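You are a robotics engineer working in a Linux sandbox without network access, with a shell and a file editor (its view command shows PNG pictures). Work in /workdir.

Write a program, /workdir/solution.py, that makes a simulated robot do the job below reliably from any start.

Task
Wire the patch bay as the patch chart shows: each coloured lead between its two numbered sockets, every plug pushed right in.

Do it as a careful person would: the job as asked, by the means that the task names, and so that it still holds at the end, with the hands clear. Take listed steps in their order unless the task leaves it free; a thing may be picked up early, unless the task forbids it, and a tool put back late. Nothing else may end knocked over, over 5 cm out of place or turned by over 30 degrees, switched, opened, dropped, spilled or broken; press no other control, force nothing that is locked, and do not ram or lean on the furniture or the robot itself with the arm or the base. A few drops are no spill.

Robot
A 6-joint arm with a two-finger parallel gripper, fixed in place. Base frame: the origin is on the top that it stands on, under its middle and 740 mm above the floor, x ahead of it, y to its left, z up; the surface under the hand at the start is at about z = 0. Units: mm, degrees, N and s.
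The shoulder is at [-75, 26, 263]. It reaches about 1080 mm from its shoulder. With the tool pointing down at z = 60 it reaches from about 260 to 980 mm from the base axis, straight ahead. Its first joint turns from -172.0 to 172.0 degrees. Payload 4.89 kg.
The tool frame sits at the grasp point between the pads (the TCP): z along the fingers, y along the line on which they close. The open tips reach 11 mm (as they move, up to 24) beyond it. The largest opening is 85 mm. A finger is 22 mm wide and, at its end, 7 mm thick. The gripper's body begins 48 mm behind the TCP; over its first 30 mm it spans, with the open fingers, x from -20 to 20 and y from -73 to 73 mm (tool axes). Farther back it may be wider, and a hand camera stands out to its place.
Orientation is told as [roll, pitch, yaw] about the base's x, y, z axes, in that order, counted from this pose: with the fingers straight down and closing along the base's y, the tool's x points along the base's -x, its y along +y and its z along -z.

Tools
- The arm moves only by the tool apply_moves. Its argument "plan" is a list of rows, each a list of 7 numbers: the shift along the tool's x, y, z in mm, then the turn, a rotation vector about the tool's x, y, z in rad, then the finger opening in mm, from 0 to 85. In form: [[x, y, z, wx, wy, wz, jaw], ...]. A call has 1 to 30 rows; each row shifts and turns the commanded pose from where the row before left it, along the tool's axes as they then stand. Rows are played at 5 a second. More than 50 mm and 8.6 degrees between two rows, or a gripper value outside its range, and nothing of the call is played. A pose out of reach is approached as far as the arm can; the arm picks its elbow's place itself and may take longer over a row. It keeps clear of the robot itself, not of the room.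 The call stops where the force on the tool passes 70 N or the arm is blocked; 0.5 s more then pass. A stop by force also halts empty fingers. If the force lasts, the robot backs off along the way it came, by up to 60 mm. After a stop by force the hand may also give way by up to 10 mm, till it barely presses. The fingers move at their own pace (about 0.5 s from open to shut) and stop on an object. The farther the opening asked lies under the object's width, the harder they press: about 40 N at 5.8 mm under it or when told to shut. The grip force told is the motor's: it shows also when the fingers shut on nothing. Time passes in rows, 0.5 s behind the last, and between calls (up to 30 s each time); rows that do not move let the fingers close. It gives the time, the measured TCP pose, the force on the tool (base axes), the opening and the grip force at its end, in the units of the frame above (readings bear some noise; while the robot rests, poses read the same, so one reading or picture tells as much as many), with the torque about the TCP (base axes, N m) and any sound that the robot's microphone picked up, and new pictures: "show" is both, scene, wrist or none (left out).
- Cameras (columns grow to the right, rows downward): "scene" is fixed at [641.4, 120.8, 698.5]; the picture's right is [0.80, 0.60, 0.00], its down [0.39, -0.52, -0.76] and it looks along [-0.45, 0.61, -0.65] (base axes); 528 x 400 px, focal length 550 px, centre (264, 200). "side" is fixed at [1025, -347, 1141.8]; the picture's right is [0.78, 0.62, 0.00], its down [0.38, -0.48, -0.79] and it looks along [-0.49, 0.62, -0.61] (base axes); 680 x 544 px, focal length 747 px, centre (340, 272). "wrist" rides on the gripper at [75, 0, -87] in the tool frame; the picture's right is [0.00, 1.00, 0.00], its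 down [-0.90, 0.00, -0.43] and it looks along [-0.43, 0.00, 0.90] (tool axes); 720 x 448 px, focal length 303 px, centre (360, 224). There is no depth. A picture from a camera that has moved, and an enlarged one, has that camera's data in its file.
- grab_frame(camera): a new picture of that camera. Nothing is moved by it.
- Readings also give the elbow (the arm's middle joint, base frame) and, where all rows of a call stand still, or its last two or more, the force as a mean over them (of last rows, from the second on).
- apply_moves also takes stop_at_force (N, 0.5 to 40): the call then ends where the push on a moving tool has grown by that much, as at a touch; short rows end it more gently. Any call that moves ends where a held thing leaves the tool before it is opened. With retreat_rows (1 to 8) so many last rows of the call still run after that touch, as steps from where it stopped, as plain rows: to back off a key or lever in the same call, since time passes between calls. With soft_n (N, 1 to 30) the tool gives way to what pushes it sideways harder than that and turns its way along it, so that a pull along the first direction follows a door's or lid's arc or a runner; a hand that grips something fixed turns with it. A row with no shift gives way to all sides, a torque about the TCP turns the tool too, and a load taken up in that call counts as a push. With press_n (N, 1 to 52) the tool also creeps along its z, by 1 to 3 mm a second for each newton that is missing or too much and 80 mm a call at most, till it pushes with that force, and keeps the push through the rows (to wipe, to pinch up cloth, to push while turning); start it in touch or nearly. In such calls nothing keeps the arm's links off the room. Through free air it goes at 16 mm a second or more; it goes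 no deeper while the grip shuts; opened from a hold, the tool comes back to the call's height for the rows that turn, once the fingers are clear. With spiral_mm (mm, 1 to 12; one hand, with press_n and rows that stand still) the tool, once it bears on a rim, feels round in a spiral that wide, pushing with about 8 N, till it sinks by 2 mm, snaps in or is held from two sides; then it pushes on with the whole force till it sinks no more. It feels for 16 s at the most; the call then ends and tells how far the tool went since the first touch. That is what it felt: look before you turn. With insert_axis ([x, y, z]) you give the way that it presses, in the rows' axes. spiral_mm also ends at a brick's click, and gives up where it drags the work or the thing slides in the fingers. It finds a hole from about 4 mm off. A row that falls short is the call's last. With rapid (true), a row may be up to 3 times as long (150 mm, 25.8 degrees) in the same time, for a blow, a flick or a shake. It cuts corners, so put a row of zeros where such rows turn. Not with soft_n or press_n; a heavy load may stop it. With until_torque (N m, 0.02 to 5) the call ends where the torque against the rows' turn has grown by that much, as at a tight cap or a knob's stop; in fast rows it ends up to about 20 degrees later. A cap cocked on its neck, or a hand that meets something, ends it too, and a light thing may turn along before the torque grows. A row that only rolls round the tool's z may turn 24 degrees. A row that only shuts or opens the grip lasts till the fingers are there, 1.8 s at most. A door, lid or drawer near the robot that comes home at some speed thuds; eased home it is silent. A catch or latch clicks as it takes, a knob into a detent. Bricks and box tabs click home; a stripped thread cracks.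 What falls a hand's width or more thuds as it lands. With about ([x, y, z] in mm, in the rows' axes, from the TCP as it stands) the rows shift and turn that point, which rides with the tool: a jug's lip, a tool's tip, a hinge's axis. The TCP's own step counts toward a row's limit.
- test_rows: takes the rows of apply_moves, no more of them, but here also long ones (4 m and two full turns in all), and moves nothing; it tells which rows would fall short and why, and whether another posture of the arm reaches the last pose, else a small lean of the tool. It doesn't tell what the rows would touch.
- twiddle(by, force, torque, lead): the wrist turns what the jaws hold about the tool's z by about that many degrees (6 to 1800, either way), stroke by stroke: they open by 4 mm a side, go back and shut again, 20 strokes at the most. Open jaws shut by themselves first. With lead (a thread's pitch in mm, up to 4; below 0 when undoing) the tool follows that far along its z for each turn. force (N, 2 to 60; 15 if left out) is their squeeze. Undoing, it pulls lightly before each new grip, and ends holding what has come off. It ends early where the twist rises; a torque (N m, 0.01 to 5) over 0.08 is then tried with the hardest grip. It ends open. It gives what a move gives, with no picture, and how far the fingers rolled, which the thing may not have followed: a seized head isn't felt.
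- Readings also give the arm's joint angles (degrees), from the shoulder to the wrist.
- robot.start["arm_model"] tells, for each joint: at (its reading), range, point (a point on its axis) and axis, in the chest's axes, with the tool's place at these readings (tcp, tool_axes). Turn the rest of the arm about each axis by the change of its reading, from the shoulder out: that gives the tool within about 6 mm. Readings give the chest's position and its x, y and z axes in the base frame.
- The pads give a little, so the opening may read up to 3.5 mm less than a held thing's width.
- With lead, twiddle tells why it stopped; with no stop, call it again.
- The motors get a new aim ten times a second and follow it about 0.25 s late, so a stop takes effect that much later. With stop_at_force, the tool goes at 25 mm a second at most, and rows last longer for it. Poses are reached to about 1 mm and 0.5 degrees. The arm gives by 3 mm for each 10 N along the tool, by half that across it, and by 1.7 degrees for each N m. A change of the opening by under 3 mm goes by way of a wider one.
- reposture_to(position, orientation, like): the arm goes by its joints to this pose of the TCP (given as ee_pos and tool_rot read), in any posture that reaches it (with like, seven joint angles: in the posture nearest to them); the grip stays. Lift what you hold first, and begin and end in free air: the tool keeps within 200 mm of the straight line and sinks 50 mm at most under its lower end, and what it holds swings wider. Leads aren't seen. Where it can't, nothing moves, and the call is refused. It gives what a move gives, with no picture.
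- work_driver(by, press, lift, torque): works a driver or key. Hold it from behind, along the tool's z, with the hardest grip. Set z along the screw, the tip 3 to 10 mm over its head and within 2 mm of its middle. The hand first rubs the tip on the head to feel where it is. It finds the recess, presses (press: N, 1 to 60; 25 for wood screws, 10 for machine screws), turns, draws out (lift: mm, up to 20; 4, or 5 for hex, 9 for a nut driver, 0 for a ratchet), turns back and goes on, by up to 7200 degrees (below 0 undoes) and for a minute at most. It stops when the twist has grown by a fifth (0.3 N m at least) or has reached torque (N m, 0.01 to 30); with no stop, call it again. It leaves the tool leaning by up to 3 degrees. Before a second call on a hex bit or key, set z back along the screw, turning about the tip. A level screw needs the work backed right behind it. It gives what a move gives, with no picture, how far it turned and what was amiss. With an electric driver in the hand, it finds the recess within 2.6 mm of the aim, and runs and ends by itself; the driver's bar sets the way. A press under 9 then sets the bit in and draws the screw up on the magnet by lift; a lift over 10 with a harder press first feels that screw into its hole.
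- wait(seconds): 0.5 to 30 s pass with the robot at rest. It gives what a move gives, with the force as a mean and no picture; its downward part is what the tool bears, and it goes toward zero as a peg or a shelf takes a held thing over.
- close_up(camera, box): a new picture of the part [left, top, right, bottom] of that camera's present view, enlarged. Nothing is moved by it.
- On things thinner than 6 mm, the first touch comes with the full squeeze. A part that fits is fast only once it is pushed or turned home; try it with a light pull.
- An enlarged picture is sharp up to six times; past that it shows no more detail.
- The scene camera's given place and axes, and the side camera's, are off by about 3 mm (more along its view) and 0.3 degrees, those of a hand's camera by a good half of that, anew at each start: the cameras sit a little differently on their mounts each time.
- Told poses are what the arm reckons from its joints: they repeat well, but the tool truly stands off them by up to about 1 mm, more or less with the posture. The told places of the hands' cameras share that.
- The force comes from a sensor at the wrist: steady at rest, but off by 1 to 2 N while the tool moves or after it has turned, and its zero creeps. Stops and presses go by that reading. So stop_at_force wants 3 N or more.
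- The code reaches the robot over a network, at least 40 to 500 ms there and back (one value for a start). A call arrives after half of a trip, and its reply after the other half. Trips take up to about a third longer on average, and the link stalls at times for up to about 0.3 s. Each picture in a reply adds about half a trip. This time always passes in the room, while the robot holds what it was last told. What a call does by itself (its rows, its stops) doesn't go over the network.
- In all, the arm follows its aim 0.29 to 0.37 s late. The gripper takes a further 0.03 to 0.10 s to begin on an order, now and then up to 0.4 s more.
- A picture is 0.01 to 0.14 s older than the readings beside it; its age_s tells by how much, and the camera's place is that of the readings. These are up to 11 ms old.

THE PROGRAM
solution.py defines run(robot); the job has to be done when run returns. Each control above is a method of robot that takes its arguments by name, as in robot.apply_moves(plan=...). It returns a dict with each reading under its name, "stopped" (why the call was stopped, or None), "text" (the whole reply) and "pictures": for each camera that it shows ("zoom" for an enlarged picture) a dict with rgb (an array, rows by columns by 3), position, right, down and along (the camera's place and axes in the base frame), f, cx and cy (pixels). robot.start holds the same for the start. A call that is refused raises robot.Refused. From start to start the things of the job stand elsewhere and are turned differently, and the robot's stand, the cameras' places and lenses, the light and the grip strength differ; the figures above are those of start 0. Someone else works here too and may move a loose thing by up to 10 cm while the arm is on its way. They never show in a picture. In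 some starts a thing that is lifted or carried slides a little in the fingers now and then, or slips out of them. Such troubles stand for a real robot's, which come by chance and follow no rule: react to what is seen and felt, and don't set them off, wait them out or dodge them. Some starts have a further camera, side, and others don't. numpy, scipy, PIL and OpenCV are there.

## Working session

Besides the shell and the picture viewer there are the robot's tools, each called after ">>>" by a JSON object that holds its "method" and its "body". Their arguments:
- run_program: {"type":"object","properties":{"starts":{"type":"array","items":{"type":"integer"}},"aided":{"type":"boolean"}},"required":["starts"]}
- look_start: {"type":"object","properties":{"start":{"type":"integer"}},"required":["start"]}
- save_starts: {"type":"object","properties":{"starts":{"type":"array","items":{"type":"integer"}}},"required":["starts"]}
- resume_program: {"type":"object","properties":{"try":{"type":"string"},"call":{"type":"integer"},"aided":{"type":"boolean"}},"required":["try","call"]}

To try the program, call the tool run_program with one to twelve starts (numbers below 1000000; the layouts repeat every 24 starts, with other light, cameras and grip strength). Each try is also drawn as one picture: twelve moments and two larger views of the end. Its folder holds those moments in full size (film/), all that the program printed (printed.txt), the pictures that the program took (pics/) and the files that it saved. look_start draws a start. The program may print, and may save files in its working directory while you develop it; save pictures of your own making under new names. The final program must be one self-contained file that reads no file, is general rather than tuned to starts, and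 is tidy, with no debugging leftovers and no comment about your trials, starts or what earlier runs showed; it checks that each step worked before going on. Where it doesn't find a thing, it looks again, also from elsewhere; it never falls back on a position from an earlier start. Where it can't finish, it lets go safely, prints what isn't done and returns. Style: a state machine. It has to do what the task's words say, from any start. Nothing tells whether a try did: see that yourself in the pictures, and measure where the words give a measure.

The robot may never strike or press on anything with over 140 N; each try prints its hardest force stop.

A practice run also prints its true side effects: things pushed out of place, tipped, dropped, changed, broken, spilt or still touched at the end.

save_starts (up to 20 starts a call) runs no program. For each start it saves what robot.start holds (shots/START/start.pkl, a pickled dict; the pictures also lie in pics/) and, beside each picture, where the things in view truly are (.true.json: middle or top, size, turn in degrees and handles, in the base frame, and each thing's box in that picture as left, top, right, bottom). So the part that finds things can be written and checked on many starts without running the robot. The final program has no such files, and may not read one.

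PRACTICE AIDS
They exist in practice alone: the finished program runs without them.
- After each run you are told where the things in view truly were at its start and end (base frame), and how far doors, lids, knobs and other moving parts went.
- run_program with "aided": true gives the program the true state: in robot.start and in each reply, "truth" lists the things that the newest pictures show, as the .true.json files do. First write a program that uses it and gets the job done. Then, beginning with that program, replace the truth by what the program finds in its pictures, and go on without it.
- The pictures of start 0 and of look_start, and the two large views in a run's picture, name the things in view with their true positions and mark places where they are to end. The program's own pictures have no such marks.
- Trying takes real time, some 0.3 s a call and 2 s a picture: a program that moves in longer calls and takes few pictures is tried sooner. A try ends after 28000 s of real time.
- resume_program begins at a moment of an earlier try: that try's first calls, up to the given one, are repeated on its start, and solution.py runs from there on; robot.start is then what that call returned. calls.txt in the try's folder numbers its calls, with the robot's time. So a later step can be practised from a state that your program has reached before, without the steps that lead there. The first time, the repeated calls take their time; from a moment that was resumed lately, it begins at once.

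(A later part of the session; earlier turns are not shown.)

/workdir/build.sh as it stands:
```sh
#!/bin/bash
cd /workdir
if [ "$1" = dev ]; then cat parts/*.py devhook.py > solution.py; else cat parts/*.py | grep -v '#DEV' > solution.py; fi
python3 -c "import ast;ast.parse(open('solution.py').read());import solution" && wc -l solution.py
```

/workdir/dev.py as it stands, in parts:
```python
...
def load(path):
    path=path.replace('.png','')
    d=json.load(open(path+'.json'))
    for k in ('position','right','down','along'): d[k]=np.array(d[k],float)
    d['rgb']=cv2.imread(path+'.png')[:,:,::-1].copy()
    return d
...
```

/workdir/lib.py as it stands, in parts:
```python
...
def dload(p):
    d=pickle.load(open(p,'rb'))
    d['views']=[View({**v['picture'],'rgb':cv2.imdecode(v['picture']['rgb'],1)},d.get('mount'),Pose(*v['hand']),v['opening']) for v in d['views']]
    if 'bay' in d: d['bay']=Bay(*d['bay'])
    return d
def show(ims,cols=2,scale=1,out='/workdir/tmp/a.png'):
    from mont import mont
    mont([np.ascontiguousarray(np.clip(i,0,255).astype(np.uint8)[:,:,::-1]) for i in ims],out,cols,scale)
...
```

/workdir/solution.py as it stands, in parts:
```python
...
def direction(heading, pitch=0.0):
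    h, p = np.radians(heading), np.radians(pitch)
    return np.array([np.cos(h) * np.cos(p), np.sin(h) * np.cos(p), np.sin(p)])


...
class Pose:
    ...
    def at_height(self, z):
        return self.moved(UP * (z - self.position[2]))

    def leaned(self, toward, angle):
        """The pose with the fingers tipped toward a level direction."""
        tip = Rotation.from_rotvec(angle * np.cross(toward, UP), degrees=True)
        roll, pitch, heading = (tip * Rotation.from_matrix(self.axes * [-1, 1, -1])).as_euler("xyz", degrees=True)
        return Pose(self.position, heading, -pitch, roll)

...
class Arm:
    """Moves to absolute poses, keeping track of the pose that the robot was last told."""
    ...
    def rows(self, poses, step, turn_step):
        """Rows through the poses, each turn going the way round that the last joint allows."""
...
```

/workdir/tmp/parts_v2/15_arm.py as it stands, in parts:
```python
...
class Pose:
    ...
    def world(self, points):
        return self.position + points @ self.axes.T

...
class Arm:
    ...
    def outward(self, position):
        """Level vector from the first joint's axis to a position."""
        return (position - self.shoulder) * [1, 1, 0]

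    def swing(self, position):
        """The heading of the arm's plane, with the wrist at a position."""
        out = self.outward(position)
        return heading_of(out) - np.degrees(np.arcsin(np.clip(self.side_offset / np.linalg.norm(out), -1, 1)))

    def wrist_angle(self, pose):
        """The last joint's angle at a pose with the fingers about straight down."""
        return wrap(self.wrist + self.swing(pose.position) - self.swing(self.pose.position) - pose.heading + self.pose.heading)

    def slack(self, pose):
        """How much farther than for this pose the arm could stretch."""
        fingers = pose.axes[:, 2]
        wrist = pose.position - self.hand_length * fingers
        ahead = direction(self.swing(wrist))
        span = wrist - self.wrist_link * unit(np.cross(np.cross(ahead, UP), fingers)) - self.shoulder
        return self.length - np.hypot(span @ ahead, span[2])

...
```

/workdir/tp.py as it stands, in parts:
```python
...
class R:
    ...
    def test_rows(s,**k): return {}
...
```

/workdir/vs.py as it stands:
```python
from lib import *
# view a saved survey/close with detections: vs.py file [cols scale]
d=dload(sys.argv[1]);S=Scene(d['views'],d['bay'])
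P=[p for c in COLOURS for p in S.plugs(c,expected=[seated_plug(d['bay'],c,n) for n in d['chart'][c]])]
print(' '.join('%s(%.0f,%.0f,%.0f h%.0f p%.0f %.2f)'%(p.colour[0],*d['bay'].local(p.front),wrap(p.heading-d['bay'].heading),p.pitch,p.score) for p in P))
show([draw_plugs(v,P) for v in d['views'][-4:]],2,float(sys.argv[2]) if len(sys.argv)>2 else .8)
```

```bash
cd /workdir && grep -n -A22 "saved d068" runs/012_start6/log.txt | cut -c1-260; grep -A12 "saved d070" runs/012_start6/log.txt | cut -c1-200; python3 vs.py runs/012_start6/d068_close.pkl .7
```

```text
478:  saved d068_close
479-  plug g(-279,92 h8)
480-  grasp (8, 8) cost 1.85 open 30.0 [-14.4  -0.   22.7  -8. ] 801
481-TAKE t=1152 cpu=123 call=697
482-  down short -0.15 None [-0.4 -0.9  0.2]
483-  width 13.9
484-LIFT t=1155 cpu=123 call=702
485-  !!! stop:  stopped in row 12: the arm was blocked; the commanded pose is now the measured one [0.0, 0.6, -0.8]
486-PUT_BACK t=1164 cpu=123 call=709
487-  !!! put back 13.9 stopped in row 12: the arm was blocked; the commanded pose i
488-RELEASE t=1171 cpu=123 call=713
489-SURVEY t=1173 cpu=123 call=717
490-  track 1.0 [0.1 0.2 0. ] -0.04
491-  saved d069_survey
492-   r5:1.7 r1:0.4 o(263,-17 h20) o(303,-32 h17 p-4) y6:0.4 y3:0.5 g(-280,92 h6) g(-107,181 h-63) b2:1.3 b4:1.2 w12:0.2 w14:0.2 
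493-CHOOSE t=1179 cpu=124 call=724
494-  plan g5.0 o1.9
495-  errand ('g(-280,92 h6)', 7, None, 'T0>(58,32 h-12)')
496-INSPECT t=1179 cpu=124 call=724
497-  saved d070_close
498-  plug g(-279,91 h5)
499-  grasp (8, 8) cost 2.39 open 30.0 [-14.4  -0.   22.7  -8. ] 83
500-TAKE t=1189 cpu=125 call=757
  saved d070_close
  plug g(-279,91 h5)
  grasp (8, 8) cost 2.39 open 30.0 [-14.4  -0.   22.7  -8. ] 83
TAKE t=1189 cpu=125 call=757
  down short 0.51 None [0.4 0.5 0.2]
SURVEY t=1193 cpu=125 call=765
  track 1.0 [ 0. -0.  0.] 0.01
  saved d071_survey
   r5:1.6 r1:0.3 o(263,-17 h20) o(303,-32 h17 p-4) y6:0.5 y3:0.6 g(-280,92 h6) g(-107,180 h-63) b2:1.0 b4:-1.1 w14:0.1 w12:0.3 
CHOOSE t=1200 cpu=127 call=772
  plan g9.5 o1.9
  errand ('g(-280,92 h6)', 7, None, 'T0>(58,32 h-12)')
INSPECT t=1200 cpu=127 call=772
r(-70,1,30 h-0 p0 0.87) r(-101,3,17 h15 p-25 0.56) y(-42,-0,30 h0 p0 0.93) y(-126,0,30 h-1 p-2 0.76) g(-237,86,6 h6 p-0 0.91) g(-279,92,7 h8 p-0 0.90) b(-154,0,30 h-0 p-1 0.83) b(-98,1,30 h-0 p-0 0.75)
```

View /workdir/tmp/a.png

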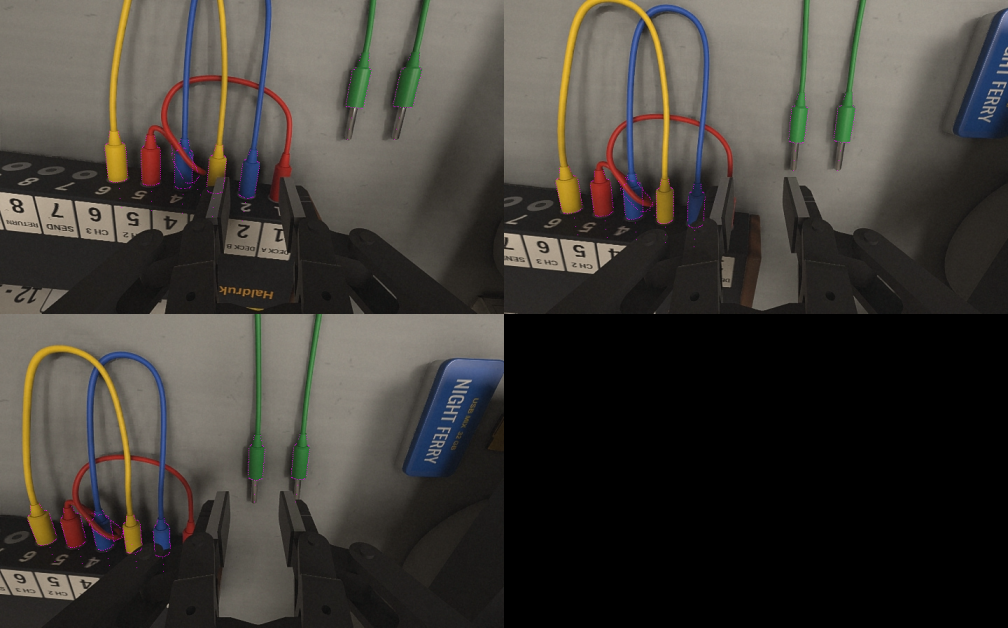

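```bash
cd /workdir && ./build.sh dev && cat >> solution.py <<'E'

def run(robot):
    arm=Arm(robot);why=set()
    for z in (25,60,105,150,200,260,330,410):
        row=[]
        for hd,roll in ((180,0),(180,8),(180,16),(135,0),(225,0)):
            lo,hi=150,400
            while hi-lo>4:
                r=(lo+hi)/2
                t=robot.test_rows(plan=arm.rows([Pose(arm.shoulder+r*direction(65),hd).leaned(direction(65),-roll).at_height(z)],400.,90.))
                if 'would fall short' in t: lo=r;w=str(t['would fall short'])
                else: hi=r
            row.append(round(hi));why.add(w[-110:])
        print(z,row)
    for w in list(why)[:6]: print(w)
E
```

```text
1565 solution.py
```

>>> {"method": "run_program", "body": {"starts": [0], "aided": true}}

```text
start 0: the program ran to its end; ended at 19 s after 240 calls; force stops 0; side effects: none; picture: runs/013_start0/film.png
truly, at the start (base frame, mm): green patch lead middle [158.0, 341.0, 3.0]; green patch plug middle [55.0, 383.0, 7.0], turned 57.0 degrees; green patch plug middle [78.0, 419.0, 7.0], turned 57.0 degrees; red patch lead middle [294.0, 481.0, 3.0]; red patch plug middle [183.0, 484.0, 7.0], turned 77.0 degrees; red patch plug middle [192.0, 525.0, 7.0], turned 77.0 degrees; white patch lead middle [255.0, 626.0, 3.0]; white patch plug middle [150.0, 590.0, 7.0], turned 98.0 degrees; white patch plug middle [144.0, 631.0, 7.0], turned 98.0 degrees; yellow patch lead middle [277.0, 701.0, 3.0]; yellow patch plug middle [168.0, 678.0, 7.0], turned 91.0 degrees; yellow patch plug middle [167.0, 720.0, 7.0], turned 91.0 degrees; orange patch lead middle [264.0, 762.0, 3.0]; orange patch plug middle [153.0, 761.0, 7.0], turned 80.0 degrees; orange patch plug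 middle [160.0, 803.0, 7.0], turned 80.0 degrees; blue patch lead middle [250.0, 893.0, 3.0]
truly, at the end (base frame, mm): green patch lead middle [158.0, 341.0, 3.0]; green patch plug middle [55.0, 383.0, 7.0], turned 57.0 degrees; green patch plug middle [78.0, 419.0, 7.0], turned 57.0 degrees; red patch lead middle [294.0, 481.0, 3.0]; red patch plug middle [183.0, 484.0, 7.0], turned 77.0 degrees; red patch plug middle [192.0, 525.0, 7.0], turned 77.0 degrees; white patch lead middle [255.0, 626.0, 3.0]; white patch plug middle [150.0, 590.0, 7.0], turned 98.0 degrees; white patch plug middle [144.0, 631.0, 7.0], turned 98.0 degrees; yellow patch lead middle [277.0, 701.0, 3.0]; yellow patch plug middle [168.0, 678.0, 7.0], turned 91.0 degrees; yellow patch plug middle [167.0, 720.0, 7.0], turned 91.0 degrees; orange patch lead middle [264.0, 762.0, 3.0]; orange patch plug middle [153.0, 761.0, 7.0], turned 80.0 degrees; orange patch plug middle [160.0, 803.0, 7.0], turned 80.0 degrees; blue patch lead middle [250.0, 893.0, 3.0]
25 [283, 248, 212, 283, 283]
60 [275, 240, 209, 275, 275]
105 [263, 224, 185, 263, 263]
150 [271, 244, 212, 271, 271]
200 [314, 287, 255, 314, 314]
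260 [353, 322, 287, 353, 400]
330 [377, 345, 310, 377, 400]
410 [392, 357, 322, 392, 400]
aches the last pose from here; it does with the tool turned by [11.0, -11.0, 0.0] degrees about the base axes)
eaches the last pose from here; it does with the tool turned by [0.0, -15.0, 4.0] degrees about the base axes)
reaches the last pose from here; it does with the tool turned by [15.0, 0.0, 0.0] degrees about the base axes)
eaches the last pose from here; it does with the tool turned by [15.0, 0.0, -1.0] degrees about the base axes)
eaches the last pose from here; it does with the tool turned by [11.0, 11.0, 0.0] degrees about the base axes)
eaches the last pose from here; it does with the tool turned by [15.0, 0.0, -2.0] degrees about the base axes)
```

```bash
cd /workdir && ./build.sh dev && cat >> solution.py <<'E'

def run(robot):
    arm=Arm(robot);why=set()
    for z in (25,105,150,200,260,330,410):
        row=[]
        for a in (-40,-20,0,20,45,90,110):
            lo,hi=150,550
            while hi-lo>4:
                r=(lo+hi)/2
                t=robot.test_rows(plan=arm.rows([Pose(arm.shoulder+600*direction(a/2),a/2+90).at_height(300),Pose(arm.shoulder+600*direction(a),a+90).at_height(z),Pose(arm.shoulder+r*direction(a),a+90).at_height(z)],400.,90.))
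                if 'would fall short' in t: lo=r;w=str(t['would fall short'])
                else: hi=r
            row.append(round(hi));why.add(w[8:70])
        print(z,row)
    for w in list(why)[:5]: print(w)
E
```

```text
1565 solution.py
```

>>> {"method": "run_program", "body": {"starts": [6], "aided": true}}

```text
start 6: the program ran to its end; ended at 40 s after 343 calls; force stops 0; side effects: none; picture: runs/014_start6/film.png
truly, at the start (base frame, mm): green patch lead middle [299.0, -211.0, 3.0]; green patch plug middle [267.0, -105.0, 7.0], turned 6.0 degrees; green patch plug middle [308.0, -100.0, 7.0], turned 6.0 degrees; red patch lead middle [415.0, -220.0, 3.0]; red patch plug middle [363.0, -122.0, 7.0], turned 17.0 degrees; red patch plug middle [404.0, -109.0, 7.0], turned 17.0 degrees; white patch lead middle [487.0, -197.0, 3.0]; white patch plug middle [458.0, -90.0, 7.0], turned 4.0 degrees; white patch plug middle [500.0, -86.0, 7.0], turned 4.0 degrees; yellow patch lead middle [660.0, -208.0, 3.0]; yellow patch plug middle [639.0, -99.0, 7.0], turned 0.0 degrees; yellow patch plug middle [681.0, -99.0, 7.0], turned 0.0 degrees; orange patch lead middle [868.0, -112.0, 3.0]; orange patch plug middle [813.0, -16.0, 7.0], turned 19.0 degrees; orange patch plug middle [853.0, -2.0, 7.0], turned 19.0 degrees; blue patch lead middle [787.0, -297.0, 3.0]
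truly, at the end (base frame, mm): green patch lead middle [299.0, -211.0, 3.0]; green patch plug middle [267.0, -105.0, 7.0], turned 6.0 degrees; green patch plug middle [308.0, -100.0, 7.0], turned 6.0 degrees; red patch lead middle [415.0, -220.0, 3.0]; red patch plug middle [363.0, -122.0, 7.0], turned 17.0 degrees; red patch plug middle [404.0, -109.0, 7.0], turned 17.0 degrees; white patch lead middle [487.0, -197.0, 3.0]; white patch plug middle [458.0, -90.0, 7.0], turned 4.0 degrees; white patch plug middle [500.0, -86.0, 7.0], turned 4.0 degrees; yellow patch lead middle [660.0, -208.0, 3.0]; yellow patch plug middle [639.0, -99.0, 7.0], turned 0.0 degrees; yellow patch plug middle [681.0, -99.0, 7.0], turned 0.0 degrees; orange patch lead middle [868.0, -112.0, 3.0]; orange patch plug middle [813.0, -16.0, 7.0], turned 19.0 degrees; orange patch plug middle [853.0, -2.0, 7.0], turned 19.0 degrees; blue patch lead middle [787.0, -297.0, 3.0]
25 [281, 281, 281, 281, 281, 281, 281]
105 [262, 262, 262, 262, 262, 262, 262]
150 [228, 228, 228, 228, 228, 288, 262]
200 [191, 191, 191, 191, 191, 325, 241]
260 [184, 184, 184, 181, 181, 356, 222]
330 [159, 159, 159, 159, 159, 381, 216]
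410 [153, 153, 153, 153, 153, 391, 228]
ow 5: the arm would meet the robot's body; short by 7.0 mm and
ow 6: the arm would meet the robot's body; short by 6.0 mm and
ow 5: the arm would meet the robot's body; short by 4.0 mm and
ow 6: the arm would meet the robot's body; short by 3.0 mm and
ow 4: the arm would meet the robot's body; short by 6.0 mm and
```

```bash
cd /workdir && sed -n 696,714p runs/012_start6/calls.txt | tr '\n' ';'; python3 - <<'E'
from lib import *
class R:
    def __init__(s,st): s.start=st
    def test_rows(s,**k): return {}
arm=Arm(R(pickle.load(open('shots/6/start.pkl','rb'))))
d=dload('runs/012_start6/d068_close.pkl');b=d['bay']
for p in (Pose(b.world([-279,106,30]),b.heading+8,8,8),Pose(b.world([-274,141,70]),b.heading+8,8,8),Pose(b.world([-216,90,410]),b.heading)):
    print(np.linalg.norm(arm.outward(p.position)),arm.length-arm.slack(p),arm.wrist_angle(p),arm.swing(p.position))
print(arm.length-arm.slack(Pose(np.array([341,0,25.]),90)),arm.length-arm.slack(Pose(np.array([322,0,105.]),90)),arm.length-arm.slack(Pose(np.array([288,0,150.]),90)))
E
```

```text
696 974.5 s test_rows;697 974.7 s test_rows;698 974.8 s test_rows;699 976.0 s apply_moves;700 977.7 s apply_moves;701 980.3 s apply_moves;702 981.4 s apply_moves;703 981.5 s test_rows;704 981.6 s test_rows;705 985.3 s apply_moves;706 985.5 s test_rows;707 987.2 s apply_moves;708 987.3 s test_rows;709 991.6 s apply_moves;710 991.7 s test_rows;711 991.9 s test_rows;712 995.4 s apply_moves;713 998.1 s apply_moves;714 999.2 s apply_moves;236.0994305762587 152.63265466671646 -159.42189736178673 -63.45631312191856
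258.0302519446089 186.77959127964914 -162.5713396608514 -66.6057554209832
288.2252706636875 418.7796506320805 -136.01386991720145 -48.04828567733325
147.0780361779091 150.72258008013716 154.17899098248336
```

```bash
cd /workdir && ls shots/6/pics shots/2/pics shots/4/pics | grep png; python3 - <<'E'
from lib import *
import os
fs=[f for n in (0,2,4,6,7,9,15) for f in glob.glob(f'shots/{n}/pics/*side.png')][:4];print(fs)
show([cv2.imread(f)[:,:,::-1] for f in fs],2,.75)
E
```

```text
000_scene.png
000_side.png
000_wrist.png
000_scene.png
000_side.png
000_wrist.png
000_scene.png
000_side.png
000_wrist.png
['shots/0/pics/000_side.png', 'shots/2/pics/000_side.png', 'shots/4/pics/000_side.png', 'shots/6/pics/000_side.png']
```

View /workdir/tmp/a.png

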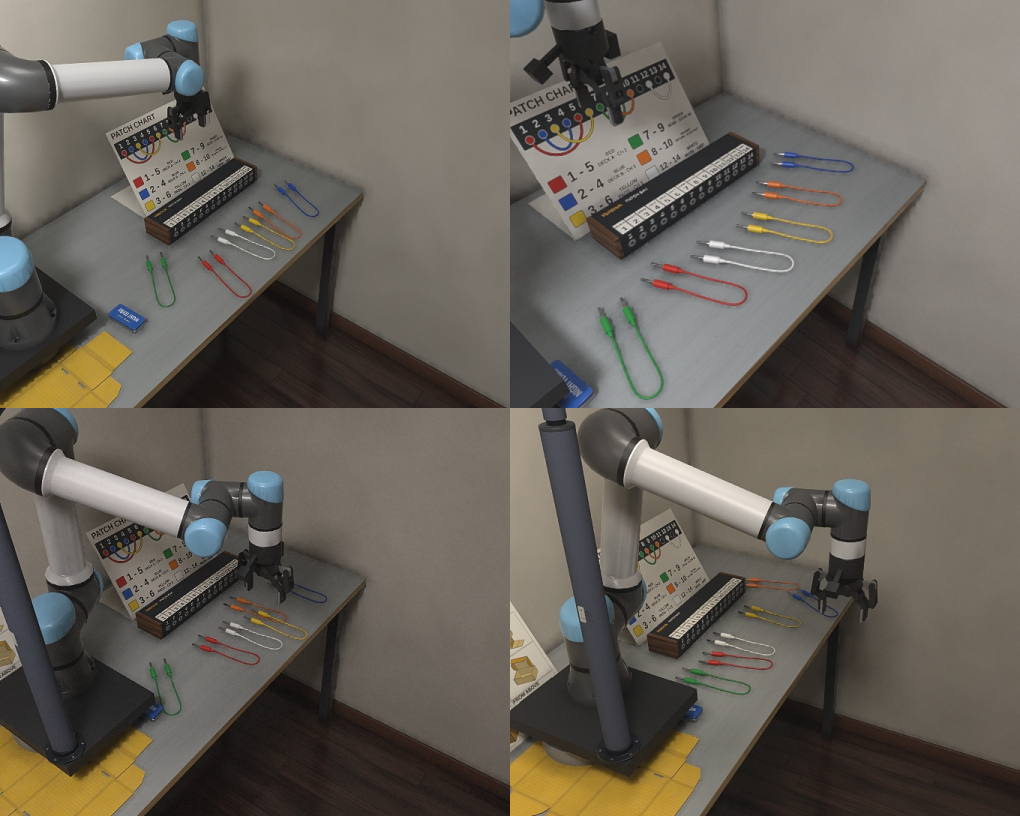

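```bash
cd /workdir && python3 - <<'E'
from lib import *
ims=[]
for f in ('012_start5/d050_close','012_start5/d051_held','012_start6/d047_close','012_start6/d048_held','012_start1/d017_close','012_start1/d018_held'):
    d=dload('runs/'+f+'.pkl');ims+=[v.rgb for v in (d['views'] if 'held' in f else d['views'][-1:])]
show(ims,3,.55)
E
grep -A14 "saved d017" runs/012_start1/log.txt | cut -c1-160
```

```text
  saved d017_close
  plug o(158,97 h113 0.66)
  grasp (0, 0) cost 0.03 open 25.0 [-17.5  -0.   17.5   0. ] 671
TAKE t=287 cpu=34 call=142
  down short 0.49 None [ 0.4  0.9 -0.3]
  width 13.9
LIFT t=294 cpu=34 call=146
APPROACH t=301 cpu=34 call=148
  gauge [-17.5   0.   17.9   0. ] [-18.7  -0.3  16.9  31.3] 0.51
  saved d018_held
PUT_BACK t=321 cpu=36 call=154
  !!! put back 14.5 None
RELEASE t=343 cpu=36 call=158
SURVEY t=348 cpu=36 call=161
  track 1.0 [-0.   0.1  0. ] 0.01
```

View /workdir/tmp/a.png

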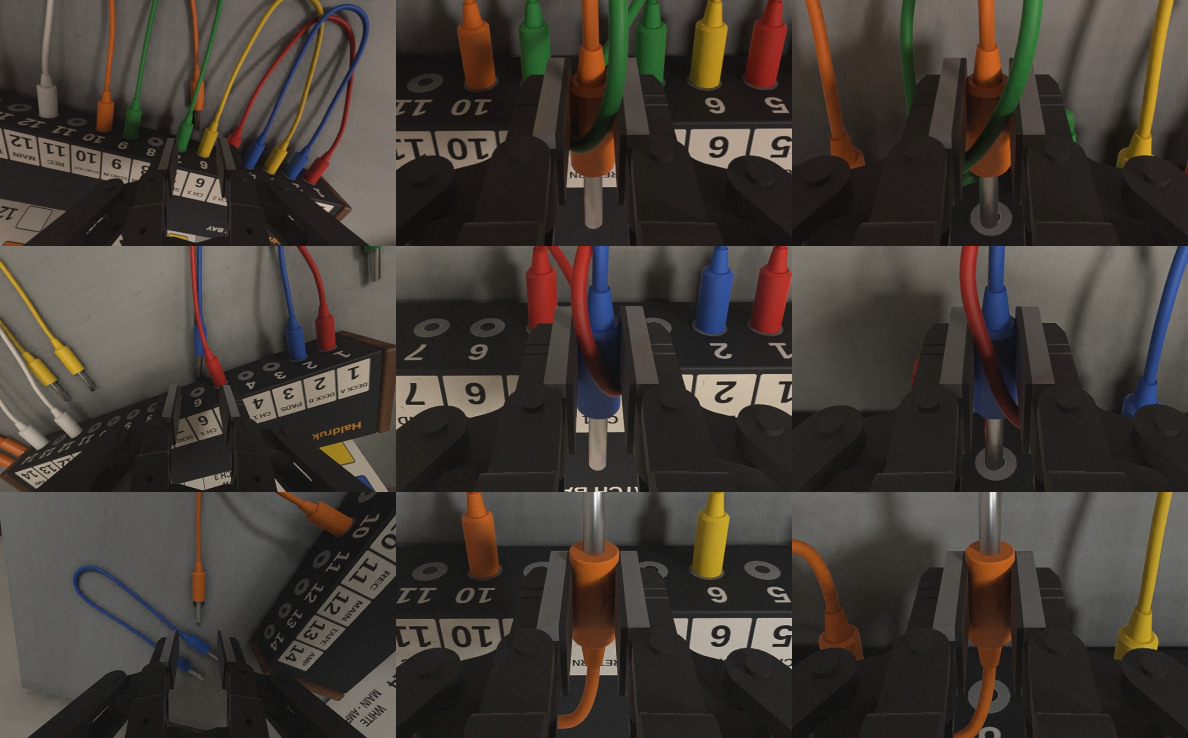

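```bash
cd /workdir && cat > ins.py <<'E'
import sys,re,numpy as np
np.set_printoptions(precision=1,suppress=True,linewidth=200)
H=[];P=[];G=[]
num=lambda l:[float(x) for x in re.findall(r'-?\d+\.?\d*',l)]
for r in sys.argv[1:]:
    for l in open(r+'/log.txt'):
        l=l.strip()
        if l.startswith('half'): H.append(num(l)[:6])
        if l.startswith('gauge2'): G.append(num(l[6:])[:5])
        if l.startswith('push 3.0') and 'snap' in l: P.append(num(l)[1:7])
for n,A in (('half tip,F',H),('push tip,F',P),('gauge',G)):
    A=np.array(A);print(n,len(A));print(np.percentile(A,[0,10,50,90,100],axis=0))
E
python3 ins.py runs/011* runs/012*; grep -h -B4 -A1 "half.*stopped" runs/012_start3/log.txt | cut -c1-220 | grep -v saved
```

```text
half tip,F 111
[[ -0.6 -13.7  -1.2  -3.4  -0.3  -5.5]
 [ -0.2 -12.9  -0.8  -1.8   2.8  -3.6]
 [  0.  -11.8  -0.6  -0.3   3.7  -1.7]
 [  0.4 -11.2  -0.3   1.8   5.    0.4]
 [  0.6  -2.3  -0.1   3.1   6.1   2.2]]
push tip,F 108
[[ -0.6 -30.8  -1.5  -4.9   6.4  -4.7]
 [ -0.2 -30.   -0.9  -2.6   8.3  -2. ]
 [  0.1 -29.8  -0.6  -0.8   9.3  -0.6]
 [  0.3 -29.4  -0.4   1.2  11.    0.8]
 [  0.6 -28.8  -0.2   2.5  12.9   2.4]]
gauge 111
[[-26.8  -1.3  16.   -4.3   0.7]
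 [-25.   -0.8  17.8  -0.8   0.8]
 [-17.7  -0.2  18.6  -0.2   0.9]
 [-17.1   0.2  19.5   0.8   0.9]
 [-14.8   0.4  23.    1.9   1. ]]
  touch [-98.4  -0.4  40.6] [ 0.2 -0.7  0. ]
  gauge2 [-17.4  -0.3  17.9  -0.1] 0.93
INSERT t=704 cpu=99 call=332
  half [ 0.6 -9.8 -0.7] [ 0.9  0.2 -2.1] stopped in row 11: the force on the tool changed by as much 
PUSH t=713 cpu=99 call=334
--
  touch [42.2 -0.3 41. ] [ 0.3 -0.7  0. ]
  gauge2 [-17.8  -0.2  18.5  -0.4] 0.93
INSERT t=1053 cpu=146 call=493
  half [ 0.1 -2.3 -1. ] [ 1.   1.9 -2.8] stopped in row 7: the force on the tool changed by as much a
APPROACH t=1063 cpu=146 call=496
```

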